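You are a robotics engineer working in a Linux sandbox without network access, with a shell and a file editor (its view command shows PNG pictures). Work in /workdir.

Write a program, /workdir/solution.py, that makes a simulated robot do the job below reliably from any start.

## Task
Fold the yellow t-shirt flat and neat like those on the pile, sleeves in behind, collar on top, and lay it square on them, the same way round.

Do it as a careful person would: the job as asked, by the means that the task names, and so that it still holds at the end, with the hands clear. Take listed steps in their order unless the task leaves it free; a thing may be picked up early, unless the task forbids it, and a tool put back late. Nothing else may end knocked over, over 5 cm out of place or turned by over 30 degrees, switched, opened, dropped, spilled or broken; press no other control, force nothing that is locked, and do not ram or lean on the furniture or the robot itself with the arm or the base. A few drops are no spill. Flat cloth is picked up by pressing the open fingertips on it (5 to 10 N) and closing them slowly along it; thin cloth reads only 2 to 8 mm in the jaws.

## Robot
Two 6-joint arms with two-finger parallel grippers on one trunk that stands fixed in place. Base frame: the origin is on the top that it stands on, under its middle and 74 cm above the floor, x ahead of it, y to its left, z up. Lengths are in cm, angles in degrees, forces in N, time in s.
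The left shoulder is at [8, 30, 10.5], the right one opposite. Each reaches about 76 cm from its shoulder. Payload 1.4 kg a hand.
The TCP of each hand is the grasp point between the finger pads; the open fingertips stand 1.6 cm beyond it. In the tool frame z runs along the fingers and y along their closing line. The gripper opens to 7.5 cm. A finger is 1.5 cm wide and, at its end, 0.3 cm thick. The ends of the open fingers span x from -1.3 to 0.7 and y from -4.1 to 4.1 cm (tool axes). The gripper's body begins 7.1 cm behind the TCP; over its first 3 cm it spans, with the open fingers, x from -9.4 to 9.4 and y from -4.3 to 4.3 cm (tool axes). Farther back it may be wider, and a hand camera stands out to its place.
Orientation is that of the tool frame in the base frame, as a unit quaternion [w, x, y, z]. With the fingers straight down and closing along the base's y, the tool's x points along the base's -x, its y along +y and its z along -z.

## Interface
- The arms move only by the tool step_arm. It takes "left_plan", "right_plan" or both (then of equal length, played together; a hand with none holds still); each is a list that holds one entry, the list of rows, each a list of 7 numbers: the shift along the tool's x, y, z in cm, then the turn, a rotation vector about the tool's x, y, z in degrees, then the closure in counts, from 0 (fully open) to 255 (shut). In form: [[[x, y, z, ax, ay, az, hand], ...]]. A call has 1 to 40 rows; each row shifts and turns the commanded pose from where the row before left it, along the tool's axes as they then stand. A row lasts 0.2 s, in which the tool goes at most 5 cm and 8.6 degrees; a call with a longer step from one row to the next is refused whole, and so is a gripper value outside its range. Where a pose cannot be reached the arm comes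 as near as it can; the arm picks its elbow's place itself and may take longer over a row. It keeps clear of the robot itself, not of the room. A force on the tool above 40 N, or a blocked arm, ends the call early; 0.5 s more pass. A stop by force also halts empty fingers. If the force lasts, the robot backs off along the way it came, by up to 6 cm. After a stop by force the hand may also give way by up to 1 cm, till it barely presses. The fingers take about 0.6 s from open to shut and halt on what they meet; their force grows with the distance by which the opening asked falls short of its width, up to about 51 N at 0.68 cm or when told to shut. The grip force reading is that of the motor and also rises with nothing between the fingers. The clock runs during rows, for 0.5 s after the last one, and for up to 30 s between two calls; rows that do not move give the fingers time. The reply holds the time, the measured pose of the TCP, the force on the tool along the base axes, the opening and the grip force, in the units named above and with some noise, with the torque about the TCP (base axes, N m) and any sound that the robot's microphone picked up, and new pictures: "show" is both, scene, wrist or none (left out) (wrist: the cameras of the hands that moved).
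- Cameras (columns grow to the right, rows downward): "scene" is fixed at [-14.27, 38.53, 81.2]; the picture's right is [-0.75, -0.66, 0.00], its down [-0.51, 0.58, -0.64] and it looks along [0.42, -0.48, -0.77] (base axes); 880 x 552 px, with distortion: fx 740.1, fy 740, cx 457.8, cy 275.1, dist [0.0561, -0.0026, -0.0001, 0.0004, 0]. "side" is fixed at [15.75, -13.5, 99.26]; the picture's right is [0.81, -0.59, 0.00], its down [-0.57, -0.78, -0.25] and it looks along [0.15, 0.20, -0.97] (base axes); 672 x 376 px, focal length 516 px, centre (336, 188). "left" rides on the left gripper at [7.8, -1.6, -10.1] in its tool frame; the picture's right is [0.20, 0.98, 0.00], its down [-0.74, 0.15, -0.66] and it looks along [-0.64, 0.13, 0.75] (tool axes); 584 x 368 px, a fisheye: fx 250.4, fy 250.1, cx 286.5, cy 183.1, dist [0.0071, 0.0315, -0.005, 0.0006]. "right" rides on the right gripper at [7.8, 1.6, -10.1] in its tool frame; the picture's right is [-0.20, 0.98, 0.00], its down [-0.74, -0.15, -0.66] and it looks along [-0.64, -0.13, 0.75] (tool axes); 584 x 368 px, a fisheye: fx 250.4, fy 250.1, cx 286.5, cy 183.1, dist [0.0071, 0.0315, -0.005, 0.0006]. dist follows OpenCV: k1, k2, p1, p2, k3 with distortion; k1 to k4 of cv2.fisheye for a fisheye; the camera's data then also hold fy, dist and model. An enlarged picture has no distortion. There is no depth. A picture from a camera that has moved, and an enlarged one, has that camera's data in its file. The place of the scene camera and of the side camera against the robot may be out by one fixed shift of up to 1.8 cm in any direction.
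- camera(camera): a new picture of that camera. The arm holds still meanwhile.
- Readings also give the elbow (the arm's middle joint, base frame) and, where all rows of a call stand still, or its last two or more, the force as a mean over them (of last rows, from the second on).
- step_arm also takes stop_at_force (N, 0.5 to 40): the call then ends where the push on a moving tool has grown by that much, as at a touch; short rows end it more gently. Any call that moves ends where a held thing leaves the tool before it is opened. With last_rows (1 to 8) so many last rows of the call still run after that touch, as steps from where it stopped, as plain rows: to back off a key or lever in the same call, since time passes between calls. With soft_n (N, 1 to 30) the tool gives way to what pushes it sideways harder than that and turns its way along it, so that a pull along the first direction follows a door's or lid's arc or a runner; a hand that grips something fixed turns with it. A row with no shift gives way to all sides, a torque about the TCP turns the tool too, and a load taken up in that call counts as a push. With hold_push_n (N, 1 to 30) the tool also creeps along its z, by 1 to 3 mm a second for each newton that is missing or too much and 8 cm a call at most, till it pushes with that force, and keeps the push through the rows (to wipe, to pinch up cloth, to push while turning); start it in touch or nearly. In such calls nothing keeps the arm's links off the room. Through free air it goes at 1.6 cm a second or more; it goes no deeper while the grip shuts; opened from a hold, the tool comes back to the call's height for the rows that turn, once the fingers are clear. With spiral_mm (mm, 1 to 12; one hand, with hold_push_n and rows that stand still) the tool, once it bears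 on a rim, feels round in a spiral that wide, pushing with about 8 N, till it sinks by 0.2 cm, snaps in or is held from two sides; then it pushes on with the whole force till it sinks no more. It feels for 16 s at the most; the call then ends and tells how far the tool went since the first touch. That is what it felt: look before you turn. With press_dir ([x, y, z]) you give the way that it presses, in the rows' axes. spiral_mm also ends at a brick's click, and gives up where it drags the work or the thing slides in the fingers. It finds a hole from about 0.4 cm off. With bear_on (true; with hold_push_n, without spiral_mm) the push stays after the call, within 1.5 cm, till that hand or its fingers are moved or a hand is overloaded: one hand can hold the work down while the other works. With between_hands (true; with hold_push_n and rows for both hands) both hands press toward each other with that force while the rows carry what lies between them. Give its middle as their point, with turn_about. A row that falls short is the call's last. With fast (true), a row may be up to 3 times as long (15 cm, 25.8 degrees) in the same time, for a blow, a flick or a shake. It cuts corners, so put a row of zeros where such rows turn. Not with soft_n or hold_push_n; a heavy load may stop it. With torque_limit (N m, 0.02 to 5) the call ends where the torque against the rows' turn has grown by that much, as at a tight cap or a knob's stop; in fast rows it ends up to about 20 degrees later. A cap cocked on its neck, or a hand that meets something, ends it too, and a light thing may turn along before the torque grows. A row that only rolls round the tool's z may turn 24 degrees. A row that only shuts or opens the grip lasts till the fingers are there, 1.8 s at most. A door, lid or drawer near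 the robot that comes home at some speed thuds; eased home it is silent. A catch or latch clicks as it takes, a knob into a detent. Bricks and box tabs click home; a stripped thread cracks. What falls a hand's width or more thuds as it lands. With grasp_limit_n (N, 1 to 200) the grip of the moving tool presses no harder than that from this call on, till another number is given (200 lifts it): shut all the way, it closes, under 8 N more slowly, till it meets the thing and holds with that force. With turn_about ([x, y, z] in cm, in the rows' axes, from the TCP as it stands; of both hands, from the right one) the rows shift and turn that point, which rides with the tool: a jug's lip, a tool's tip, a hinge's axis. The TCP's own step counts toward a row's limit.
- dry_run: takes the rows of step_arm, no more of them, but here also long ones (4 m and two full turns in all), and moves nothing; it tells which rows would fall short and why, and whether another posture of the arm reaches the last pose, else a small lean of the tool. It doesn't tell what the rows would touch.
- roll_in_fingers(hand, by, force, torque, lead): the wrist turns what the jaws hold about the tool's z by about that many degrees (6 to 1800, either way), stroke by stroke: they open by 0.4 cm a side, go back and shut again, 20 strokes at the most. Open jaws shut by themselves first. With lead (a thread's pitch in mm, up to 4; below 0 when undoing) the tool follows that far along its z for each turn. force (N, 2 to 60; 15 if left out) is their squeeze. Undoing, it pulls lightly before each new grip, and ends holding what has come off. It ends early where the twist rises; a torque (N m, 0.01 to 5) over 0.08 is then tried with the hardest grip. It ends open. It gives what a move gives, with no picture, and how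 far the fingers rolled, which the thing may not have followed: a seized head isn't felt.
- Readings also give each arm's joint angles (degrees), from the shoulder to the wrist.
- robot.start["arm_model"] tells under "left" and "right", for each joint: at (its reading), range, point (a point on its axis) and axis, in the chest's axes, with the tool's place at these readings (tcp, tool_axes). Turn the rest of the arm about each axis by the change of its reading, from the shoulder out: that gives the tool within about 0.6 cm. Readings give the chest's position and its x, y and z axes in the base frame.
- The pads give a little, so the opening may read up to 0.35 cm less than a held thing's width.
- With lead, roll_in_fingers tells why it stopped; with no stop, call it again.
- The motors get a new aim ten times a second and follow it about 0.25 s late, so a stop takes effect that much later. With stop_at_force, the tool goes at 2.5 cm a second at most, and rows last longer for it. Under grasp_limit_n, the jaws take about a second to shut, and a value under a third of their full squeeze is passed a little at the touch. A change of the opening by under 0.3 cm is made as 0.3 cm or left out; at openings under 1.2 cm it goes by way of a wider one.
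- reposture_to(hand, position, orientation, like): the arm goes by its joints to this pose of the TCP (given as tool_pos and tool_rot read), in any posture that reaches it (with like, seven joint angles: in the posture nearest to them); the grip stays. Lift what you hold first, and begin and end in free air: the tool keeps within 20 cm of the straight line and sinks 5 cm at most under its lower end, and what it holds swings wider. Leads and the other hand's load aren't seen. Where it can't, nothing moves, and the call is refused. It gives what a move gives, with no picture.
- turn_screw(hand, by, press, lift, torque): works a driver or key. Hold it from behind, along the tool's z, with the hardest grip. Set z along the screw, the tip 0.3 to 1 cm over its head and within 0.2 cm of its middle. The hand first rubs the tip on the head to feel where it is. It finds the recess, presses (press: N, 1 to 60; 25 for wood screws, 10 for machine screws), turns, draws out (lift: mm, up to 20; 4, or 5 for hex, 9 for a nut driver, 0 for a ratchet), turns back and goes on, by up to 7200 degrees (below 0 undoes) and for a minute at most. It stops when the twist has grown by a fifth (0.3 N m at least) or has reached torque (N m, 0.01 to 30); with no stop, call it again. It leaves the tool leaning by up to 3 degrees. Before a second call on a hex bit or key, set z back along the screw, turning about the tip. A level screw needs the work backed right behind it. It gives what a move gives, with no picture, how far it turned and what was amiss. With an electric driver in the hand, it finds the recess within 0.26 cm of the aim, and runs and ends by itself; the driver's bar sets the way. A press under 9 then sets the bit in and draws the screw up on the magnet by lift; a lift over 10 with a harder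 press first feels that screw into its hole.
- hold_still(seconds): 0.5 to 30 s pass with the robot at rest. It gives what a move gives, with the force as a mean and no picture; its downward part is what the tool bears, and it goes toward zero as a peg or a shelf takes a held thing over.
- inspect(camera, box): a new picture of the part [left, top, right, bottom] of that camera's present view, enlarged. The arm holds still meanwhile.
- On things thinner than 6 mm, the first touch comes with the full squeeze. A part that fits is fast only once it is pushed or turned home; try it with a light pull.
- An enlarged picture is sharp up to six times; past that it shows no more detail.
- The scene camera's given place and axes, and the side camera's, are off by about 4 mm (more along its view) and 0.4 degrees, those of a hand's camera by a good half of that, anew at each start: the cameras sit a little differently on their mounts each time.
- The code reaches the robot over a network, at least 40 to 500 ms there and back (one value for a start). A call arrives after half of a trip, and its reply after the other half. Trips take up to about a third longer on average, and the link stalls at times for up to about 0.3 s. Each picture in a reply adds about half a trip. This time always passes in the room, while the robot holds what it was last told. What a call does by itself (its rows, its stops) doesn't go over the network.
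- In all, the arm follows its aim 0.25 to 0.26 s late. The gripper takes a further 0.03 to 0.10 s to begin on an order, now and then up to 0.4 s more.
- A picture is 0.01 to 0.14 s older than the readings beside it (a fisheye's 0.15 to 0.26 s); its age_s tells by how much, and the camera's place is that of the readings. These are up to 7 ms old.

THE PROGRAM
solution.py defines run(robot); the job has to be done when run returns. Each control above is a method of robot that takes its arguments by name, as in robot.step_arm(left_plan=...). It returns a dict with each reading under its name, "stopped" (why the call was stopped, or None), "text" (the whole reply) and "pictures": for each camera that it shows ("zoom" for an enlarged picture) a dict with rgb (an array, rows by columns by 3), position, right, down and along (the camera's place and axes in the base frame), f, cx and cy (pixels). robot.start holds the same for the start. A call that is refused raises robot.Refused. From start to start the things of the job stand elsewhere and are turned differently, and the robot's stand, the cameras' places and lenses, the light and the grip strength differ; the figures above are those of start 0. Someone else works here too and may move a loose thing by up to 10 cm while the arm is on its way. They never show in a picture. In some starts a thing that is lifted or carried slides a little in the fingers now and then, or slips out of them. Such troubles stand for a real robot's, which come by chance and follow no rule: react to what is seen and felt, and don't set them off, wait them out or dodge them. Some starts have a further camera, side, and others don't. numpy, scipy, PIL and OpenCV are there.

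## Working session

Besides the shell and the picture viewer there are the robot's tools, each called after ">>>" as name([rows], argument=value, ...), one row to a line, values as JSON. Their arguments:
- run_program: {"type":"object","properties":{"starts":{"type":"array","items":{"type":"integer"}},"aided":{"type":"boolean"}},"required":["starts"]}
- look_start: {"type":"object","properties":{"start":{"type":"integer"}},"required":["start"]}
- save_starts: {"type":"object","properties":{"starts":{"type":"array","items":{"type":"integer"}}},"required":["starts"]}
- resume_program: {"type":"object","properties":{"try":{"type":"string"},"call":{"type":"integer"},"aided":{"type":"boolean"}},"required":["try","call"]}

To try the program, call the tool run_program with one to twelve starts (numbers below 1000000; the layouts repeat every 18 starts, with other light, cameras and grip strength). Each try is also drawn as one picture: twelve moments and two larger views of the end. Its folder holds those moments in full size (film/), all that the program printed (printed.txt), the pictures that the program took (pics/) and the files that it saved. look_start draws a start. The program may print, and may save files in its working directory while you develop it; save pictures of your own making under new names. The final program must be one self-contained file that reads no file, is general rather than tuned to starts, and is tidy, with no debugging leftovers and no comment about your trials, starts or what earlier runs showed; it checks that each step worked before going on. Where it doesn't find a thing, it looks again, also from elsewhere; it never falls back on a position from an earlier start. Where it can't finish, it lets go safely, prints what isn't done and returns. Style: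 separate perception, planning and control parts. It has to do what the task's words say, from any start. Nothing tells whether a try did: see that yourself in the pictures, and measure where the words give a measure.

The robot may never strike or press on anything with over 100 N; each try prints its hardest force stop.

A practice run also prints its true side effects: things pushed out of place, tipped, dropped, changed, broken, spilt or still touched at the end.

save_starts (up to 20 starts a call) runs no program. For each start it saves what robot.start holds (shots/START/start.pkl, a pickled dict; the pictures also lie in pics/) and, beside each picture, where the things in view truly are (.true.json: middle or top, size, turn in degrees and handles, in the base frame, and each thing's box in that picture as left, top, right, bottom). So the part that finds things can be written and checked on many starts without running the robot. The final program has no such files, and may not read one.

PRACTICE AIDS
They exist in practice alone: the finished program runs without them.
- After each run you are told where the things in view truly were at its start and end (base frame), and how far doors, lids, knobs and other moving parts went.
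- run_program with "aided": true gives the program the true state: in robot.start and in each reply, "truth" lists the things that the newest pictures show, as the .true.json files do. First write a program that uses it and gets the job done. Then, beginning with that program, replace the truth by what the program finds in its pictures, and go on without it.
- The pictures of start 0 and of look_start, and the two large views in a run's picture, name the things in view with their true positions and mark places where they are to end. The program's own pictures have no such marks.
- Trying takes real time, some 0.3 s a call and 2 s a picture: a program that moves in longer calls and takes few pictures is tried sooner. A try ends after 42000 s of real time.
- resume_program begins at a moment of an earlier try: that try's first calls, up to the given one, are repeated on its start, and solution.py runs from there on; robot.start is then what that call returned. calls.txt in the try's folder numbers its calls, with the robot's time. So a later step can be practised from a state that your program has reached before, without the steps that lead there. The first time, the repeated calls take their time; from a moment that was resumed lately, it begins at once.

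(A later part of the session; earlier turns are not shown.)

```bash
cd /workdir && sed -n '520,600p' src/d_control.py; cat src/dev.py; cat build.py; cat exp/resume.py
```

```text
        self.packet = fit_slab(outline, self.direction)
        keep(self.plan, outline, slab=self.packet, text="packet")  # dev
        if self.pile.outside(self.packet.middle()) < 0:
            return self.check_pile
        if not self._passes(self.packet.flaw(PACKET_LENGTH)) or print_area(outline, self.packet) > 20:
            return self._begin_anew()
        self._locate_pile(self.pile)
        self.turnover = plan_turnover(self.postures, self.pile)
        if self.turnover is None:
            raise Unfinished("the shirt is folded, but there is no room beside the pile to turn it onto it")
        log("NOTE turnover", (self.turnover.roll, self.turnover.slant, self.turnover.skew, self.turnover.offset))  # dev
        return self.carry

    def carry(self):
        """Slides the packet beside the pile, turns it face up and lays it on the pile."""
        packet = self.packet if self.repeats == 0 else self.misses < 3 and self._sight_packet(self.packet)
        if not packet:
            return self.check_packet
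        berth, self.packet, self.direction = self.turnover.berth(packet), packet, packet.angle
        log("NOTE berth", berth.local(packet.middle()) - [packet.length / 2, 0], wrapped(packet.angle - berth.angle))  # dev
        if self.repeats and berth.distance(packet) < 1.4 + 0.3 * self.repeats:
            self.moves.turn_over(self.turnover, packet, self.trim)
            return self.check_pile
        self.packet = next_berth(self.postures.site, packet, berth)
        return self.carry if self._shove(plan_shove(self.postures, packet, self.packet), self.turnover.hand) else self._begin_anew()

    def check_pile(self):
        """Checks that the shirt lies neat and square on the pile, and takes it off again if not. Returns None when the job is done."""
        view = self.moves.look_from(self.lookout).corrected(self.correction)
        plan = PlanView([view], [], PILE_HEIGHT + PACKET_RIM_HEIGHT)
        outline = find_shirt(plan, self.pile.outside(GRID) < 16, folded=True)
        if outline is None:
            return self._begin_anew()
        self._note_pile(moved_pile(PlanView([view], [], PILE_RIM_HEIGHT), self.pile) or self.pile)
        laid = fit_slab(outline, self.pile.angle)
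        keep_laid(plan, outline, laid, self.pile); log("NOTE edges", self.pile.edge_errors(outline.rim), "flaw", round(laid_flaw(outline, laid, self.pile), 2)); peek(self.moves, *self.lookout, "laid")  # dev
        if laid_flaw(outline, laid, self.pile) <= 1:
            return None
        aims = self.steps_left > 14 and plan_fetch(self.postures, outline, self.pile)
        if not aims:
            raise Unfinished("the shirt lies on the pile, but not neat and square")
        if self.repeats == 0:
            self.trim -= 0.5 * np.clip(self.pile.local(laid.middle()) - FOLDED.middle, -3, 3)
        check_cap(self, self.open_up, 0)  # dev
        self.moves.drag_out(aims)
        return self.open_up


def run(robot):
    cv2.setNumThreads(1)
    log_truth(robot.start)  # dev
    job = Job(robot)
    try:
        job.work()
    except Unfinished as reason:
        print(f"Not done: {reason}.")
        job.moves.put_down()

import time, os, sys
_log = None
def log(*a):
    global _log
    _log = _log or open("log.txt", "w")
    np.set_printoptions(precision=1, suppress=True, linewidth=200)
    print(*a, file=_log, flush=True)
TRUTH = {}
PILE = {}
CAP, REDO = 330, True
_p = [0]
def log_picture(camera, reply):
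    _p[0] += 1
    log(f"      picture {_p[0]} {camera} t={reply.get('time')}")
def true_pile():
    a = PILE["yaw"] - 90
    return Slab(np.array(PILE["centre"][:2]) - FOLDED_LENGTH / 2 * heading(a), a)
def around(p, r=18):
    c = np.rint(p); return (c[0] - r, c[0] + r, c[1] - r, c[1] + r)
def keep_pile(plan, m):
    text = f"pile {m.score:.0f} {m.fit.mean():.2f}" if hasattr(m, "fit") else "pile"
    if PILE: t = true_pile(); text += f" {t.local(m.place(FOLDED.middle)) - FOLDED.middle} {wrapped(m.angle - t.angle):.1f}"
    keep(plan, None, m if hasattr(m, "fit") else None, also=None if hasattr(m, "fit") else m, text=text, box=around(np.clip(m.place(FOLDED.middle), (-1, -66), (46, 66))))
def keep_laid(plan, outline, slab, ref):
    keep(plan, outline, slab=slab, text=f"laid {ref.local(slab.middle()) - [ref.length / 2, 0]} {wrapped(slab.angle - ref.angle):.0f} P{print_area(outline, slab):.0f}", box=around(ref.middle(), 20), k=4, also=ref)
    local_truth()
def check_cap(job, step, cap=None):
    if step == job.open_up and job.arms.reading["time"] > (CAP if cap is None or REDO else cap): raise Unfinished("cap")
def local_truth():
    if PILE:
        t = true_pile(); log("   ON PILE", t.local(np.array(TRUTH["own_corners"] + [TRUTH["neck"]])).round(1).tolist(), {k: v for k, v in TRUTH.items() if k not in ("name", "own_corners", "neck", "box")})
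def log_truth(r):
    for t in r.get("truth", []):
        if "teal" in t["name"] and (t["centre"], t["yaw"]) != (PILE.get("centre"), PILE.get("yaw")):
            PILE.update(t); log("      truth pile", t["centre"], t["yaw"])
    t = [t for t in r.get("truth", []) if t["name"].startswith("yellow")]
    if t and t[0].get("own_corners") != TRUTH.get("own_corners"):
        TRUTH.update(t[0])
        log("      truth", t[0].get("own_corners"), "neck", t[0].get("neck"), "open", t[0].get("lies_open"), "top", t[0].get("top_z"))
def sketch(plan, outline=None, match=None, grasps=(), text="", box=(2, 54, -36, 36), k=2, truth=None, slab=None, also=None):
    i0, i1 = [int((v - GRID_ORIGIN[0]) / CELL) for v in box[:2]]; j0, j1 = [int((v - GRID_ORIGIN[1]) / CELL) for v in box[2:]]
    im = cv2.resize(plan.rgb[i0:i1 + 1, j0:j1 + 1][::-1, ::-1, ::-1].copy(), None, fx=k, fy=k, interpolation=cv2.INTER_CUBIC)
    px = lambda p: (int(round((box[3] - p[1]) / CELL * k + k / 2)), int(round((box[1] - p[0]) / CELL * k + k / 2)))
    if outline is not None:
        for p, s in zip(outline.rim[::2], outline.sure[::2]): cv2.circle(im, px(p), 0, (255, 255, 255) if s else (0, 0, 255), -1)
    if match is not None:
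        for p, f in zip(match.place((OPEN if len(match.fit) == len(OPEN.points) else FOLDED).points), match.fit): cv2.circle(im, px(p), 2 if f > .5 else 1, (0, 255, 0) if f > .5 else (255, 0, 255), -1)
    if slab is not None:
        cv2.polylines(im, [np.array([px(p) for p in slab.place(np.array([[0, -.5], [1, -.5], [1, .5], [0, .5]]) * [slab.length, slab.width])])], True, (255, 0, 255), 1)
        text += f" {slab.length:.1f}x{slab.width:.1f} tp{slab.taper:.1f} sk{slab.skew:.1f} ov{slab.overhang:.1f} f{slab.fill:.2f} c{slab.collar:.1f}"
        log("   slab", slab.origin, round(float(slab.angle), 1), text)
    if also is not None:
        cv2.polylines(im, [np.array([px(p) for p in also.place(np.array([[0, -.5], [1, -.5], [1, .5], [0, .5]]) * [also.length, also.width])])], True, (0, 255, 0), 1)
    for g in grasps:
        d = heading(g.closing) * g.gap / 2
        cv2.line(im, px(g.point - d), px(g.point + d), (0, 0, 255), 2)
    truth = truth or TRUTH
    if truth.get("own_corners"):
        for n, p in zip("hhssn", truth["own_corners"] + [truth["neck"]]): cv2.putText(im, n, (px(p)[0] - 4, px(p)[1] + 4), 0, .5, (0, 0, 0), 1)
    cv2.putText(im, text, (4, im.shape[0] - 8), 0, .55, (0, 0, 0), 3); cv2.putText(im, text, (4, im.shape[0] - 8), 0, .55, (255, 255, 255), 1)
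    return im
_n = [0]
def keep(plan, outline=None, match=None, grasps=(), text="", **k):
    _n[0] += 1
    cv2.imwrite(f"s{_n[0]:02d}.jpg", sketch(plan, outline, match, grasps, text, **k))
    np.savez_compressed(f"s{_n[0]:02d}.npz", rgb=plan.rgb, seen=plan.seen, truth=np.array(TRUTH["own_corners"] + [TRUTH["neck"]] if TRUTH.get("own_corners") else []))
    log(f"== s{_n[0]:02d}", text, [(g.point, round(float(g.closing)), g.gap) for g in grasps])
def first_step(job): return None
def start_number():
    try: return int(os.getcwd().split("start")[-1].split("_")[0])
    except ValueError: return 0
_s = [0]
def peek(moves, hand, tag):
    im = moves.eyes.view(hand).rgb[..., ::-1].copy(); cv2.putText(im, tag, (6, 360), 0, .7, (0, 0, 255), 2)
    _s[0] += 1; cv2.imwrite(f"h{_s[0]:02d}.jpg", im); log("== h", _s[0], tag, "tip", moves.arms.tip(hand), moves.arms.width(hand))
import glob,sys
src=''.join(open(f).read()+'\n' for f in sorted(glob.glob('/workdir/src/[a-d]_*.py')))
if 'final' in sys.argv:
    src=''.join(l for l in src.splitlines(True) if not l.rstrip().endswith('# dev')).rstrip()+'\n'
else:
    src+=open('/workdir/src/dev.py').read()
    for a in sys.argv[1:]: src+=open(a).read()
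open('/workdir/solution.py','w').write(src)

import pickle
_run = run
def first_step(job):
    for h in HANDS:
        a = Aim(np.array([31.0, SIDE[h] * 42.0, 14.0]), SIDE[h] * -10.0, gap=4.5); R = orient(job.arms.chains[h], a.vector()[None])[0][0]
        if length(job.arms.tip(h) - a.pos) < 2: job.arms.aim[h], job.arms.sent[h] = a, (a.pos - R @ TIP_IN_TOOL, R)
    if FIRST in ("carry", "square_up"): job.survey()
    else:
        job.edges = find_table(job.eyes.plan(0.0)); job._note_pile(true_pile())
    c = np.array(TRUTH["own_corners"])[:2, :2].mean(0)
    job.direction = DIRECTION if DIRECTION is not None else angle_of(c - np.array(TRUTH["neck"][:2]))
    return getattr(job, FIRST)
def run(robot):
    if "arm_model" not in robot.start: robot.start["arm_model"] = pickle.load(open("/workdir/shots/0/start.pkl", "rb"))["arm_model"]
    pics = {}
    for c in ("side", "scene"):
        r = robot.camera(camera=c); log_truth(r); pics[c] = r["pictures"][c]
    robot.start["pictures"] = pics
    _run(robot)
CAP = 0
```

```bash
cd /workdir && sed -n '1,340p' src/c_plan.py
```

```text
# ======================================================================================
# Planning
# ======================================================================================

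REAR_LIMIT = -19.0
PACKET_LENGTH = 22.0  # The shirt is folded to this length; it grows a little as it is turned over.
SCOOP_DEPTH = 6.5
MOST_TURN = 90.0


@dataclass(frozen=True)
class Aim:
    """A hand's goal: fingertip place, turn about the vertical, lean of the fingers toward x and y, and opening."""
    pos: np.ndarray
    yaw: float = 0.0
    lean: tuple = (0.0, 0.0)
    gap: float = 0.0

    @staticmethod
    def of(vector):
        return Aim(vector[:3], vector[3], tuple(vector[4:6]), vector[6])

    def vector(self):
        return np.r_[self.pos, self.yaw, self.lean, self.gap]

    def to(self, pos=None, **changes):
        return replace(self, pos=np.array(self.pos if pos is None else pos, float), **changes)

    def raised(self, by, **changes):
        return self.to(self.pos + by * UP, **changes)

    def carried(self, pivot, place, turn):
        """The shut hand, moved along with a point of the table plane to a new place and turned about it."""
        return Aim(place + at_height(turned(self.pos[:2] - pivot, turn), 0.0), self.yaw + turn, tuple(turned(self.lean, turn)))


@dataclass(frozen=True)
class Leg:
    """A stretch of motion to these aims; with swing it goes round the arms' feet instead of straight."""
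    aims: dict
    speed: float = 45.0
    seconds: float = 0.2
    swing: bool = False


@dataclass(frozen=True)
class Grasp:
    """A pinch on the cloth: its middle, the direction of the closing line, and the opening to begin with."""
    point: np.ndarray
    closing: float
    gap: float


def leaning(lean):
    lean = np.radians(lean)
    axis = np.stack([lean[..., 1], -lean[..., 0], 0 * lean[..., 0]], -1)
    return Rotation.from_rotvec(axis.reshape(-1, 3)).as_matrix().reshape(axis.shape + (3,))


def orientation(yaws, leans):
    return leaning(leans) @ Rotation.from_rotvec(yaws[:, None] * UP, degrees=True).as_matrix() @ FINGERS_DOWN


def orient(chain, aims, tilts=np.arange(0.0, 150.0, 1.5)):
    """Tool orientations for aim vectors, tilted outward as far as the arm's reach demands; the tilt is inf if none will do."""
    rots = leaning(unit(aims[:, :2] - chain.foot)[:, None] * tilts[:, None]) @ orientation(aims[:, 3], aims[:, 4:6])[:, None]
    slack = chain.slack(aims[:, None, :3], rots)
    best, rows = np.argmax(np.minimum(slack, 4.0), axis=1), np.arange(len(aims))
    return rots[rows, best], np.where(slack[rows, best] > 1, tilts[best], np.inf)


def aim_at(chain, pos, rot, gap):
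    """The aim with this fingertip place and tool orientation."""
    lean = unit(rot[:2, 2]) * np.degrees(np.arccos(np.clip(-rot[2, 2], -1, 1)))
    yaw = angle_of((leaning(lean).T @ rot @ FINGERS_DOWN)[:2, 0])
    return Aim(pos, chain.bearing(pos) + wrapped(yaw - chain.bearing(pos)), tuple(lean), gap)


def between(chain, start, end, shares, swing):
    """Aim vectors at these shares of the way, which runs straight or, with swing, round the arm's foot."""
    aims = start + shares[:, None] * (end - start)
    if swing:
        ends = np.array([start[:2], end[:2]])
        radius = np.interp(shares, (0, 1), length(ends - chain.foot))
        aims[:, :2] = chain.foot + radius[:, None] * heading(np.interp(shares, (0, 1), chain.bearing(ends)))
    return aims


def nearer_hand(place):
    return "left" if place[1] > 0 else "right"


def off_the_foot(chain, place, radius):
    """The place, moved forward if need be to lie this far from the arm's foot."""
    least = chain.foot[0] + np.sqrt(max(radius ** 2 - (place[1] - chain.foot[1]) ** 2, 0))
    return np.array([max(place[0], least), place[1], place[2]])


class Site:
    """The table top, the part of it where the fingers can work, and the lane between its side edge and the pile.

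    reach is how far ahead the arms may go: out over the front edge, unless the top is so deep that it may end at a wall."""

    def __init__(self, edges, pile=None):
        self.pile, (self.front, right, left) = pile, edges
        x, y = GRID[..., 0], GRID[..., 1]
        self.table = (x < self.front) & (y > right) & (y < left)
        self.taken = pile.outside(GRID) < 3.0 if pile else np.zeros_like(self.table)
        stand = (length(GRID[..., None, :] - POSTS[:, :2]) < POSTS[:, 3] + 6.5).any(-1)
        self.free = grown(self.table & ~stand & ~self.taken, -0.75)
        others = y[self.taken & (x > PLATE_X[1])]
        self.lane = np.max(np.r_[others[others < 0] + 3, right, -32]), np.min(np.r_[others[others > 0] - 3, left, 32])
        self.reach = self.front + 12 if self.front < 52.4 else self.front - 3
        self.centre = np.array([min(self.front, 48.0) - 16, self.middle(46)])

    def middle(self, span):
        """The y nearest to straight ahead at which something this wide fits into the lane."""
        low, high = self.lane[0] + span / 2, self.lane[1] - span / 2
        return np.clip(0, low, high) if low < high else (low + high) / 2

    def open_side(self):
        """The sign of y, in the pile's frame, on its side toward the middle of the table."""
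        return 1 if self.pile.local(self.centre)[1] > 0 else -1

    def has_room(self, packet):
        """Whether a packet can lie so, clear of pile and stand and with at most its corners beyond the table's edge."""
        rim = packet.place(packet.rim())
        on_plate = (rim[:, 0] < PLATE_X[1] - 0.8) & (abs(rim[:, 1]) > PLATE_Y[0]) & (abs(rim[:, 1]) < PLATE_Y[1])
        return (self.pile.outside(rim).min() > 0.5 and rim[:, 0].max() < self.front + 4.5 and not on_plate.any()
                and (length(rim[:, None] - POSTS[:, :2]) > POSTS[:, 3] - 1.8).all() and packet.outside(POSTS).min() > 0)


class Postures:
    """Picks turns and leans of the hands that the arms can take without meeting the stand or each other."""

    def __init__(self, chains, site):
        self.chains, self.site = chains, site
        self.ease = dict.fromkeys(HANDS, 0.0)

    def _judge(self, hand, aims, tilts):
        """The cost of each aim vector (inf where it cannot be taken) and the arm's balls there."""
        chain = self.chains[hand]
        rots, tilt = orient(chain, aims, tilts)
        balls = chain.balls(aims[:, :3], rots)
        inside = (balls[..., 0] - chain.radii > REAR_LIMIT) & (balls[..., 0] + chain.radii < self.site.reach)
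        ground = 0.5 + (PILE_HEIGHT + 0.5) * on_grid(self.site.taken, np.nan_to_num(balls))
        inside[:, FINGER_BALLS:] &= (balls[..., 2] - chain.radii > ground)[:, FINGER_BALLS:]
        room, roll = chain.clearance(balls), abs(aims[:, 3] - chain.bearing(aims))
        cost = 0.3 * tilt + 6 * np.maximum(4 - room, 0) + 0.5 * np.maximum(roll - 95, 0)
        return np.where((room > 1.5) & (roll < 150) & inside.all(-1), cost, np.inf), balls

    def _gap(self, left, right):
        radii = self.chains["left"].radii
        return (length(left[..., :, None, :] - right[..., None, :, :]) - radii - radii[:, None]).min((-2, -1))

    def strains(self, hand, aims, exact=False):
        """The cost of each of these aims; with exact, no tilt for the sake of reach is allowed."""
        return self._judge(hand, np.array([aim.vector() for aim in aims]), np.arange(0.0, 1 if exact else 61, 3))[0]

    def strain(self, hand, aims, exact=False):
        return self.strains(hand, aims, exact).max()

    def facing(self, hand, place, yaw):
        """This yaw, give or take full turns, as the wrist takes it at that place."""
        bearing = self.chains[hand].bearing(place)
        return bearing + wrapped(yaw - bearing)

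    def pressing(self, hand, aim):
        """The aim, so far under the surface that the soft arm presses on it with a few newtons."""
        return aim.raised(self.ease[hand] - min(0.35 + (length(aim.pos[:2] - self.chains[hand].foot) / 35) ** 2, 2.0))

    def splayed(self, aims):
        """The cost and the aims of two hands, leant toward each other just so far that their bodies keep clear."""
        extra = grid_of(*2 * [np.arange(-12, 43, 6)])
        line = unit(aims["left"].pos - aims["right"].pos)[:2]
        cost, rows, balls = 0.2 * abs(extra).sum(1), {}, []
        for hand, lean in zip(HANDS, extra.T):
            rows[hand] = np.tile(aims[hand].vector(), (len(extra), 1))
            rows[hand][:, 4:6] -= SIDE[hand] * lean[:, None] * line
            strain, shape = self._judge(hand, rows[hand], np.arange(0.0, 50, 3))
            cost = cost + strain
            balls.append(shape)
        cost = np.where(self._gap(*balls) > 2.5, cost, np.inf)
        best = np.argmin(np.minimum(cost, 1e3 + abs(extra).sum(1)))
        return cost[best], {hand: Aim.of(rows[hand][best]) for hand in HANDS}

    def _ways(self, hand, start, end):
        """The best few ways by one stop between two aim vectors: their costs, stops, and the arm's balls along them."""
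        chain, shares, stops, detours = self.chains[hand], np.arange(1, 7) / 6, [], []
        for travelled, rolled, wider in itertools.product((0.5, 0.15, 0.85), (0.5, 0.0, 1.0), (0, 5, -5, 10, -10)):
            stop = between(chain, start, end, np.array([travelled]), True)[0]
            stop[:2] += wider * unit(stop[:2] - chain.foot)
            stop[2] = max(stop[2], min(max(start[2], end[2]), 13.0))
            stop[3:6] = start[3:6] + rolled * (end - start)[3:6]
            stops.append(stop)
            detours.append(abs(wider) + 10 * abs(travelled - 0.5) + 10 * abs(rolled - 0.5))
        aims = np.array([[between(chain, start, stop, shares, True), between(chain, stop, end, shares, True)] for stop in stops])
        strain, balls = self._judge(hand, aims.reshape(-1, len(start)), np.arange(0.0, 120, 6))
        cost = np.minimum(strain, 150).reshape(len(stops), -1).sum(1) / 3 + detours
        order = np.argsort(cost)[:14]
        return cost[order], np.array(stops)[order], balls.reshape(len(stops), -1, *balls.shape[1:])[order]

    def route(self, starts, ends):
        """Two legs through free air from the aims of both hands to the new aims of one or both."""
        costs, stops, balls = zip(*(self._ways(hand, starts[hand].vector(), ends.get(hand, starts[hand]).vector()) for hand in HANDS))
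        crowding = np.nan_to_num(np.maximum(2.5 - self._gap(balls[0][:, None], balls[1]), 0)).sum(-1)
        picks = np.unravel_index(np.argmin(costs[0][:, None] + costs[1] + 20 * crowding), crowding.shape)
        middle = {hand: Aim.of(rows[i]) for hand, rows, i in zip(HANDS, stops, picks) if hand in ends}
        return [Leg(middle, 60, swing=True), Leg(ends, 60, swing=True)]

    def _shortlist(self, hand, aims, cost, tilts):
        strain, balls = self._judge(hand, aims, tilts)
        cost = cost + strain
        order = np.argsort(cost)[:min(150, np.isfinite(cost).sum())]
        return aims[order], cost[order], balls[order]

    def _cheapest(self, options, room=2.2):
        """The total cost and the aims of the best options that keep clear of each other; (inf, None) if there are none."""
        if any(len(cost) == 0 for _, cost, _ in options.values()):
            return np.inf, None
        picks = dict.fromkeys(options, 0)
        if len(options) == 2:
            (_, left_cost, left), (_, right_cost, right) = (options[hand] for hand in HANDS)
            best = np.inf
            for i in range(len(left)):
                if left_cost[i] + right_cost[0] >= best:
                    break
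                clear = np.flatnonzero(self._gap(left[i], right) > room)
                if len(clear) and left_cost[i] + right_cost[clear[0]] < best:
                    best, picks = left_cost[i] + right_cost[clear[0]], {"left": i, "right": clear[0]}
            if best == np.inf:
                return np.inf, None
        return (sum(options[hand][1][i] for hand, i in picks.items()),
                {hand: Aim.of(options[hand][0][i]) for hand, i in picks.items()})

    def for_pinch(self, grasps, turn=0.0, twist_cost=1.0):
        """Aims with both fingertips level on the table, leaving the wrists room to turn the cloth afterwards."""
        options = {}
        for hand, grasp in grasps.items():
            twist, lean = grid_of(np.arange(-180, 180, 10), np.arange(-45, 61, 7.5)).T
            yaw = self.facing(hand, grasp.point, grasp.closing - 90 + twist)
            aims = np.tile(Aim(at_height(grasp.point, 0.0), gap=grasp.gap).vector(), (len(yaw), 1))
            aims[:, 3], aims[:, 4:6] = yaw, heading(yaw) * lean[:, None]
            tips = [grasp.point + side * (grasp.gap / 2 + 0.3) * heading(yaw + 90) for side in (1, -1)]
            cost = twist_cost * abs(wrapped(twist, 180)) + 0.5 * abs(lean) + sum(60 * ~on_grid(self.site.table, tip) for tip in tips)
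            cost = np.where(on_grid(self.site.taken, tips).any(0), np.inf, cost)
            cost = cost + 0.1 * abs(yaw + turn + 20 * SIDE[hand])
            options[hand] = self._shortlist(hand, aims, cost, np.zeros(1))
        return self._cheapest(options, 5.0)

    def share(self, grasps):
        """Gives one or two grasps to the hands that take them best. Returns their aims, or None."""
        results = []
        for hands in (HANDS, HANDS[::-1]):
            given = dict(zip(hands, grasps))
            turn = wrapped(90 - angle_of(given["left"].point - given["right"].point)) if len(given) == 2 else 0.0
            cost, aims = self.for_pinch(given, turn) if abs(turn) < 115 else (np.inf, None)
            results.append((cost + 0.5 * abs(turn) - 0.3 * sum(SIDE[h] * g.point[1] for h, g in given.items()), aims))
        return min(results, key=lambda result: result[0])[1]

    def near(self, wishes):
        """The free aims nearest to these; a place too near the stand is moved forward."""
        for forward in range(0, 12, 2):
            options = {}
            for hand, wish in wishes.items():
                change = grid_of(np.arange(-135, 136, 15), *2 * [np.arange(-30, 31, 15)])
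                aims = np.tile(wish.vector(), (len(change), 1))
                aims[:, :3] = off_the_foot(self.chains[hand], wish.pos, 11.0 if wish.pos[2] < 5 else 14.0) + [forward, 0, 0]
                aims[:, 3:6] += change
                cost = abs(change[:, 0]) + 1.2 * length(change[:, 1:])
                options[hand] = self._shortlist(hand, aims, cost, np.arange(0.0, 150.0, 6.0))
            aims = self._cheapest(options)[1]
            if aims:
                return aims
        return wishes

    def abreast(self, span, spare, yaws, x, z):
        """Both hands at this x and z, so far apart across the table, and with so much to spare in the lane."""
        middle = self.site.middle(span + spare)
        return self.near({hand: Aim(np.array([x, middle + SIDE[hand] * span / 2, z]), yaws[hand]) for hand in HANDS})

    def lookout(self, cameras, slab):
        """The aim from which the nearer hand's camera (a view in the tool's frame) best shows this slab from above."""
        hand = nearer_hand(slab.middle())
        camera = cameras[hand]
        poses = grid_of(self.chains[hand].bearing(slab.middle()) + np.arange(-105, 106, 15), *2 * [np.arange(-45, 46, 15)])
        rots = orientation(poses[:, 0], poses[:, 1:])
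        offsets = grid_of(*2 * [np.arange(-12, 13, 4)])
        tips = at_height(slab.middle() + offsets[:, None], 39.0) - rots @ camera.pos
        rim = at_height(slab.place(FOLDED.middle + 1.4 * (FOLDED.points[::4] - FOLDED.middle)), PILE_HEIGHT + 1)
        shown = sampled(camera.clear, camera.project((rim - tips[..., None, :]) @ rots).reshape(len(offsets), -1, 2))
        cost = 150 * (1 - shown.reshape(tips.shape[:2] + (-1,)).mean(-1)) + length(offsets)[:, None]
        offset, pose = np.unravel_index(np.argsort(cost, axis=None)[:8000], cost.shape)
        aims = np.c_[tips[offset, pose], poses[pose], np.zeros(len(pose))]
        return self._cheapest({hand: self._shortlist(hand, aims, cost[offset, pose], np.zeros(1))})[1] or self.near({hand: Aim.of(aims[0])})

    def close_look(self, slab, rim_height):
        """An aim low over a folded shirt, where errors of the arm's readings shift its camera and its fingertips alike."""
        hand, side = nearer_hand(self.site.pile.middle()), self.site.open_side()
        place = slab.middle() + 4.0 * heading(self.site.pile.angle + 90 * side)
        yaw = self.facing(hand, place, self.site.pile.angle - 90 * side)
        return self.near({hand: Aim(at_height(place, rim_height + 6.4), yaw, tuple(-10 * heading(yaw)))})


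def edge_grasp(point, inward, depth):
    """A pinch across the rim, with the inner finger this far on the cloth."""
    gap = min(depth + 2.0, FULL_GAP)
    return Grasp(point + (depth - gap / 2) * inward, angle_of(inward), gap)


def usable_corners(outline, site):
    index, angle, inward = outline.corners()
    index = index[on_grid(site.free, outline.rim[index] + 1.5 * inward[index])]
    return outline.rim[index], inward[index], angle[index]


def corner_grasps(outline, site, released, depth, rng):
    """Choices of one or two pinches on an unrecognised shirt, best first, given where the hands last let go of it.

    What hung lowest lies farthest from there, and is a true corner of the shirt."""
    points, inward, angle = usable_corners(outline, site)
    merit = rng.normal(0, 0.5, len(points)) - 0.04 * angle
    picks = []
    if len(points) and len(released) == 2:
        height = abs((points - released[0]) @ turned(unit(released[0] - released[1]), 90))
        apex = np.argmax(height + merit)
        ends = [np.argmax(merit - length(points - place)) for place in released]
        ends.sort(key=lambda i: rng.normal(0, 2) - length(points[i] - points[apex]))
        picks = [[apex, end] for end in ends if height[apex] > 9 and length(points[apex] - points[end]) > 22]
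        merit += height
    elif len(points) and len(released) == 1:
        far = np.argmax(length(points - released[0]) + merit)
        near = np.argmax(length(points - points[far]) + merit)
        picks = [[far, near]] if length(points[far] - points[near]) > 38 else []
        merit += length(points - released[0])
    else:
        merit += 0.3 * np.minimum(points[:, 0], 24)
        depth += 1.0
    choices = [[edge_grasp(points[i], inward[i], depth) for i in pick] for pick in picks + list(np.argsort(-merit)[:, None])]
```

```bash
cd /workdir && sed -n '340,660p' src/c_plan.py
```

```text
    choices = [[edge_grasp(points[i], inward[i], depth) for i in pick] for pick in picks + list(np.argsort(-merit)[:, None])]
    cells = GRID[grown(outline.mask, -1.5) & site.free]
    if len(cells):
        choices.append([Grasp(cells[np.argmin(length(cells - site.centre))], 90.0, FULL_GAP)])
    return choices


def fold_line(side):
    """The shoulder end and the hem end of a side fold, in the pattern."""
    return np.array([[3.3, side * 10.9], [SHIRT_LENGTH, side * 10.9]])


def open_fold_line(outline, match, site):
    """Both ends of a side fold's line on the table, if the shirt lies open around them; else None."""
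    best, line = 0.0, None
    for side in (1, -1):
        landmarks = np.array([NECK, HEM]) * [1, side]
        shifts = [local_shift(outline, match, length(OPEN.points - mark) < 8, 1.6) for mark in landmarks]
        ends = match.place(fold_line(side) + shifts)
        gaps, nearest = cKDTree(outline.rim).query(ends)
        ends = outline.rim[nearest]
        fits = [match.fit[length(OPEN.points - mark) < 8].mean() for mark in landmarks]
        merit = min(fits) + match.fit[side * OPEN.points[:, 1] > FOLDED_WIDTH / 2].mean()
        if min(fits) > 0.45 and gaps.max() < 1.0 and merit > 1.2 and ends[:, 0].mean() > best and on_grid(site.free, ends).all():
            best, line = ends[:, 0].mean(), ends
    return line


def line_grasps(ends):
    """Pinches that gather the cloth into a ridge along the line between two rim points."""
    along = unit(ends[1] - ends[0])
    return [Grasp(end + inset * along, angle_of(along) + 90, 4.2) for end, inset in zip(ends, (2.2, -1.6))]


def side_grasps(outline, match, site, depth):
    """Choices of pinches at the top and the bottom of one side of a recognised shirt, best first."""
    places, inward = match.place(OPEN.points), -turned(OPEN.normals, match.angle)
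    seam = OPEN.points[:, 0] < SHIRT_LENGTH - 0.1
    lying = (ndimage.uniform_filter1d(match.fit, 3, mode="wrap") > 0.55) & seam & (abs(OPEN.points[:, 1]) > NECK[1])
    points, inward, local = places[lying], inward[lying], OPEN.points[lying]
    doubt = np.zeros(len(points))
    tips, tip_inward, _ = usable_corners(outline, site)
    if len(tips):
        gap, nearest = OPEN.tree.query(match.local(tips))
        points, inward = np.r_[points, tips], np.r_[inward, tip_inward]
        local, doubt = np.r_[local, OPEN.points[nearest]], np.r_[doubt, np.where(gap < 5, gap, np.inf)]
    doubt += np.where(on_grid(site.free, points + inward), 0.4 * np.maximum(24 - points[:, 0], 0), np.inf)
    choices = []
    for side in (1, -1) if len(points) else ():
        wanted = np.array([fold_line(side)[0], [SHIRT_LENGTH - 1.5, side * HEM[1]]])
        cost = length(local - wanted[:, None]) + doubt
        top, bottom = cost.argmin(1)
        if cost[0, top] < 23 and cost[1, bottom] < 14:
            choices.append((cost[0, top] + cost[1, bottom], [edge_grasp(points[i], inward[i], depth) for i in (top, bottom)]))
    return [grasps for _, grasps in sorted(choices, key=lambda choice: choice[0])]


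def shoulder_grasps(outline, match, site, depth):
    """Pinches on the rim nearest to where the far shoulder and hem corner belong, whether or not they lie flat."""
    free = np.flatnonzero(on_grid(site.free, outline.rim - outline.normals) & outline.sure)
    wanted = match.place(np.array([(6.0, 16.0), HEM]) * [1, far_side(match)])
    picks = free[length(outline.rim[free] - wanted[:, None]).argmin(1)] if len(free) else []
    return [[edge_grasp(outline.rim[i], -outline.normals[i], depth) for i in picks]] if len(picks) else []


def far_side(frame):
    """The sign of y, in a shirt's frame, on the side away from the robot."""
    return 1 if wrapped(frame.angle) < 0 else -1


def plan_fetch(postures, outline, pile):
    """A pinch on a shirt that lies on or beside the pile, or None."""
    depth, beside = depth_of(outline.mask), pile.outside(GRID)
    cost = np.where((depth > 1) & (abs(beside) > 2) & postures.site.table, 0.1 * length(GRID - postures.site.centre) - np.minimum(depth, 5), np.inf)
    while cost.min() < np.inf:
        cell = np.unravel_index(np.argmin(cost), cost.shape)
        point = at_height(GRID[cell], (PILE_HEIGHT + 0.5) * (beside[cell] < 0))
        options = [(hand, Aim(point, postures.facing(hand, point, pile.angle + quarter), gap=6.0)) for hand in HANDS for quarter in (0, 90, 180, 270)
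                   if (pile.outside(point[:2] + np.outer([3, -3], heading(pile.angle + quarter + 90))) * np.sign(beside[cell])).min() > 1]
        strains = [postures.strain(hand, [aim], exact=True) for hand, aim in options]
        if min(strains, default=np.inf) < np.inf:
            return dict([options[np.argmin(strains)]])
        cost[length(GRID - point[:2]) < 4] = np.inf
    return None


def plan_shove(postures, packet, goal):
    """A hand's aims before and after it slides the packet toward a goal by pressing on it; or None.

    The fingers press where the friction under the shirt has its line of action, so that the cloth keeps its shape."""
    depth, middle = -packet.outside(GRID), packet.middle()
    cells, inner = GRID[depth > 0], GRID[depth > min(8.0, depth.max() - 0.5)]
    turn = np.clip(wrapped(goal.angle - packet.angle), -MOST_TURN, MOST_TURN)
    moved = Frame(goal.middle(), turn)
    slip = unit(moved.place(cells - middle) - cells)
    pull, moment = slip.mean(0), (turned(cells - middle, 90) * slip).sum(1).mean()
    point = inner[np.argmin(length(inner - middle - turned(pull, -90) * moment / (pull @ pull + 0.1)))]
    start, end = at_height(point, 0.6), at_height(moved.place(point - middle), 0.6)
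    options = [(hand, Aim(start, yaw, gap=FULL_GAP), Aim(end, yaw + 1.08 * turn, gap=FULL_GAP))
               for hand in HANDS for yaw in postures.chains[hand].bearing(start) + np.arange(-105, 106, 15)]
    costs = [postures.strain(hand, aims, exact=True) + 0.3 * length(start[:2] - postures.chains[hand].foot)
             + 0.1 * abs(wrapped(aims[0].yaw - packet.angle, 180)) for hand, *aims in options]
    hand, *aims = options[np.argmin(costs)]
    return [{hand: aim} for aim in aims] if min(costs) < np.inf else None


def plan_slide(postures, frame, goal, lead):
    """Both hands' aims before and after they slide the shirt at full length from one frame to another; or None.

    They press so far from its middle line, on the side that goes ahead, since cloth can be pulled but not pushed."""
    middle = np.array([SHIRT_LENGTH / 2, 0])
    side = np.sign(frame.local(goal.place(middle))[1])
    for reach in (13.5, 11.5, 9.5):
        spots = {hand: middle + [-far_side(frame) * SIDE[hand] * reach, side * lead] for hand in HANDS}
        costs, aims = zip(*(postures.splayed({hand: Aim(at_height(where.place(spot), 0.6), wrapped(where.angle + 90, 180), gap=FULL_GAP)
                                              for hand, spot in spots.items()}) for where in (frame, goal)))
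        if max(costs) < 15:
            return aims
    return None


@dataclass
class Flip:
    """How both hands take an edge of the shirt and lay it over.

    ends are the hands' last places in the shirt's frame, way is their direction on the table,
    and still marks the part of the rim that stays lying."""
    aims: dict
    ends: dict
    way: np.ndarray
    height: float
    slant: float
    still: np.ndarray

    def drag(self):
        """How far the inner fingers draw the shirt along as they close."""
        return -0.42 * np.mean([aim.gap for aim in self.aims.values()]) * self.way

    def course(self, postures, frame):
        """The cost and the stops of the hands' arcs over a shirt that lies in this frame.

        In the last two they open and brush on over the edge, so that it lies down flat."""
        runs = {hand: frame.place(self.ends[hand]) - aim.pos[:2] for hand, aim in self.aims.items()}
        costs, stops = zip(*(postures.splayed({
            hand: Aim(at_height(aim.pos[:2] + share * runs[hand] + beyond * self.way, self.height + rise * min(length(runs[hand]), 21.0)),
                      aim.yaw, tuple(aim.lean - leant * self.slant * self.way), 2.5 * (beyond > 0)) for hand, aim in self.aims.items()})
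            for share, beyond, rise, leant in ((0.25, 0, 0.29, 0), (0.57, 0, 0.36, 0.2), (0.83, 0, 0.23, 0.6), (1, 0, 0, 1), (1, 1, 0.01, 0.8), (1, 6, 0, 0))))
        return sum(costs), stops


def near_side_flaw(outline, match):
    """The worst fault of the near side's fold, as a multiple of what is allowed."""
    (top, bottom), bulge = folded_edge(outline, match, -far_side(match))
    log("NOTE near", top.round(1), bottom.round(1), bulge.round(1))  # dev
    return max(abs(top - FOLDED_WIDTH / 2) / 1.6, abs(bottom - FOLDED_WIDTH / 2) / 2.0, abs(top - bottom) / 2.5, bulge / 1.3)


def far_side_flaw(match):
    """How much of the rim that should lie open is out of place, as a multiple of what is allowed."""
    return (1 - match.fit[far_side(match) * OPEN.points[:, 1] > -6].mean()) / 0.25


def place_for_side_flip(match, site):
    """Where the shirt has to lie for the fingers to find room on the table at its far sleeve; None if they do as it is."""
    side, limit = far_side(match), min(site.front - 1.3, site.reach - 6.5, 48.7)
    tip = np.array(SLEEVE_TIP) * [1, side]
    if match.place(tip)[0] < limit:
        return None
    angle = -side * 86.0
    return Frame(np.array([limit - 1.2 - turned(tip, angle)[0], site.middle(40) - 2 * side - turned(OPEN.middle, angle)[1]]), angle)


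def side_flip_grasps(outline, match):
    """Pinches across the tip of the far sleeve and the far side seam, at the hem."""
    side = far_side(match)
    inward, local = -side * heading(match.angle + 90), match.local(outline.rim) * [1, side]
    unfit = 50 * (outline.normals @ inward > -0.5)
    corner = local[np.argmax(local @ [0.6, 0.8])]
    tip, seam = (outline.rim[np.argmin(length(local - wanted) + unfit)] for wanted in ((SLEEVE_TIP[0], 30.0), corner - (2.0, 0.0)))
    return [Grasp(tip + 1.3 * inward, angle_of(inward), 4.6), edge_grasp(seam, inward, 3.0)]


def plan_side_flip(postures, outline, match):
    """The flip of the far side about a line that runs parallel to the near fold, or None."""
    side, aims = far_side(match), postures.share(side_flip_grasps(outline, match))
    if aims is None:
        return None
    ends, near = {}, folded_edge(outline, match, -side)[0]
    for hand, aim in aims.items():
        x, y = match.local(aim.pos) * [1, side]
        fold = FOLDED_WIDTH - np.interp(x, (0, SHIRT_LENGTH), near) + 0.5 * (near[0] - FOLDED_WIDTH / 2)
        ends[hand] = x, side * (2 * fold - y + aim.gap / 2)
    slant = np.clip(3 * (match.place(list(ends.values()))[:, 0].min() - 10), 0, 25)
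    return Flip(aims, ends, -side * heading(match.angle + 90), 1.6, slant, side * match.local(outline.rim)[:, 1] < 6)


def plan_hem_flip(postures, outline, strip):
    """The flip of a strip's hem onto its shoulders, or None where the two arms have no room for it."""
    side, way, depth = far_side(strip), -heading(strip.angle), 3.2
    across = {hand: -SIDE[hand] * (strip.width / 2 - 2.6) for hand in HANDS}
    grasps = {hand: edge_grasp(strip.place([strip.length + strip.skew * y / strip.width, y]), way, depth) for hand, y in across.items()}
    cost, aims = postures.splayed({hand: Aim(at_height(grasp.point, 0.0), wrapped(strip.angle + side * 90), gap=grasp.gap)
                                   for hand, grasp in grasps.items()})
    ends = {hand: (2 * PACKET_LENGTH - strip.length + depth + 1.8, y) for hand, y in across.items()}
    flip = Flip(aims, ends, way, 2.5, 0.0, strip.local(outline.rim)[:, 0] < 26)
    return flip if cost < 25 and flip.course(postures, Frame(strip.origin + flip.drag(), strip.angle))[0] < 135 else None


def place_for_hem_flip(postures, outline, strip):
    """Where the strip has to lie for that flip, or None."""
    sign = -far_side(strip)
    for dx, dy, turn in sorted(itertools.product((0, -2, 2), (0, -2, 2, 4, 6, 8), (0, -6, 8)), key=lambda d: length(np.array(d) * [1, 1, 0.3])):
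        goal = strip.moved([30 + dx, sign * (dy - 4)], sign * (110 + turn))
        if not postures.site.taken[goal.outside(GRID) < -1].any() and plan_hem_flip(postures, outline, goal):
            return goal
    return None


@dataclass
class Turnover:
    """How a hand takes the face-down packet beside the pile by its outer side and turns it over onto the pile like a page.

    way is the direction of that turn (the sign of y in the pile's frame) and roll tells which finger goes under the packet.
    The fingers point ahead by slant and toward its folded end by skew, and it lies by offset farther that way than the pile."""
    postures: Postures
    pile: Slab
    hand: str
    way: int
    roll: int
    slant: float
    skew: float
    offset: float

    def _aim(self, slab, x, y, z, slant, gap=0.0, tilt=0.0):
        """An aim at x along and y across from a slab's middle, with the fingers slanting ahead and tilted along it."""
        along, ahead = at_height(heading(slab.angle + np.array([0, 90 * self.way])), 0.0)
        (upright, forward), (square, aside) = heading(slant), heading(self.skew + tilt)
        fingers = aside * along + square * (forward * ahead - upright * UP)
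        closing = self.roll * (upright * ahead + forward * UP)
        return aim_at(self.postures.chains[self.hand], at_height(slab.middle(), z) + x * along + y * ahead,
                      np.stack([np.cross(closing, fingers), closing, fingers], -1), gap)

    def _eased(self, stops):
        """The mean cost and the aims of stops about the pile's middle, each made steeper or moved ahead as far as the arm needs."""
        changes, costs, aims = grid_of(np.arange(-20, 61, 5), np.arange(0, 5)), [], []
        for x, y, z, slant, *more in stops:
            options = [self._aim(self.pile, x, y + ahead, z, slant + steeper, *more) for steeper, ahead in changes]
            cost = self.postures.strains(self.hand, options, exact=z < 8) + abs(changes) @ [0.15, 3.0]
            costs.append(cost.min())
            aims.append(options[np.argmin(cost)])
        return np.mean(costs), aims

    def berth(self, packet):
        """Where the packet has to lie."""
        apart = (self.pile.width + packet.width) / 2 + min(1.8 + 0.1 * abs(self.offset), 2.8)
        return packet.moved(self.pile.place([self.pile.length / 2 + self.offset, -self.way * apart]), self.pile.angle)

    def scoop(self, packet):
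        """The aims with a fingertip on the table beside the packet, with that finger under it, and with the hand shut."""
        def aim(depth, z, gap):
            ahead, up = gap / 2 * heading(self.slant)
            x = (1.5 + 0.25 * (depth - SCOOP_DEPTH)) * np.tan(np.radians(self.skew))
            return self._aim(packet, x, depth + ahead - packet.width / 2, z + up, self.slant, gap)

        return [aim(-2.5, 0.0, FULL_GAP), aim(SCOOP_DEPTH, 0.0, FULL_GAP), aim(SCOOP_DEPTH, 2.0, 0.0)]

    def arc(self, packet, trim=(0.0, 0.0), up=0.0):
        """The cost and the aims with which the hand stands the packet up and draws it along the pile's side, and then lays it over.

        The packet is to land by trim (in the pile's frame) from where it would otherwise; the fingers stay higher by up."""
        x, y = self.pile.local(self.scoop(packet)[-1].pos) * [1, self.way] - [self.pile.length / 2, 0]
        slide = self.pile.length / 2 + trim[0] - self.pile.local(packet.middle())[0]
        end = np.array([x + slide, packet.width / 2 - SCOOP_DEPTH + 1.0 + self.way * trim[1]])
        over, tilt = np.clip(0.3 * slide, -2, 2), np.clip(2 * slide, -20, 20)
        footprint = replace(packet, width=7.0).moved(self.pile.place([self.pile.length / 2, self.way * -14.3]), self.pile.angle)
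        if self.postures.site.has_room(footprint):
            along = [(x, -16.5, 8.4, 10), (end[0] + over, -16.0, 8.6, 10, 0, tilt / 2), (end[0] + over / 2, -13.0, 10.3, -5)]
        else:
            along = [(x, -14.5, 9.8, 0), (x + slide / 4, -13.5, 10.8, 0, 0, tilt), (end[0] + over, -13.0, 11.0, 0, 0, tilt)]
        off = np.array([-np.tan(np.radians(self.skew)), 1.0])
        lay = [(end[0] + over / 2, -8.5, 10.8, -20), (end[0], -3.5, 9.8, -35), (*end - [0, 3], 7.8 + up, -50), (*end, 6.1 + up, -60),
               (*end + 1.5 * off, 6.7 + up, -60, 3.0), (*end + 9 * off, 6.9 + up, -60, 3.0), (*end + 9 * off, 13.0, -30, 3.0)]
        costs, aims = zip(self._eased([(x, y + 3, 6.0, 22), *along]), self._eased(lay))
        return max(costs), *aims

    def cost(self, packet):
        berth = self.berth(packet)
        strain = self.postures.strain(self.hand, self.scoop(berth), exact=True) if self.postures.site.has_room(berth) else np.inf
        return 0.4 * strain + 45 - self.slant + 0.3 * abs(self.skew) + 4 * abs(self.offset)


def plan_turnover(postures, pile):
    """The best turnover of a packet of the pile's size, or None."""
    plans = [Turnover(postures, pile, nearer_hand(pile.middle()), -postures.site.open_side(), *choice)
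             for choice in itertools.product((1, -1), (45, 40, 35, 30), range(-40, 41, 10), np.arange(-24, 25, 1.5))]
    costs = np.array([plan.cost(pile) for plan in plans])
    best = np.argsort(costs)[:40]
    costs = costs[best] + [3 * plans[i].arc(plans[i].berth(pile))[0] for i in best]
    return plans[best[np.argmin(costs)]] if costs.min() < np.inf else None


def laid_flaw(outline, laid, pile):
    """The worst fault of the shirt on the pile, as a multiple of what is allowed."""
    faults = [*pile.edge_errors(outline.rim), laid.length - pile.length, laid.width - pile.width,
              laid.overhang, 1 - laid.fill, laid.collar, wrapped(laid.angle - pile.angle)]
    return (np.abs(faults) / (6 * [2.5] + [1.5, 0.15, 2.8, 10.0])).max() if print_area(outline, laid) > 8 else np.inf


def next_berth(site, packet, goal):
    """The goal, if the packet can be slid straight there; else the nearest placing on the way to it."""
    turn = wrapped(goal.angle - packet.angle)

    def open_way(start, end):
        return all(site.has_room(packet.moved(start.middle() + share * (end.middle() - start.middle()), start.angle + share * wrapped(end.angle - start.angle)))
                   for share in np.linspace(0.2, 1, 7))

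    shifts = sorted(grid_of(*2 * [np.arange(-30, 31, 3)]), key=length)
    stops = (packet.moved(goal.middle() + shift, packet.angle + np.clip(turn, -MOST_TURN, MOST_TURN)) for shift in shifts if length(shift) >= min(abs(turn) // 30 * 3, 9))
    return next((stop for stop in stops if site.has_room(stop) and open_way(packet, stop)), goal)
```

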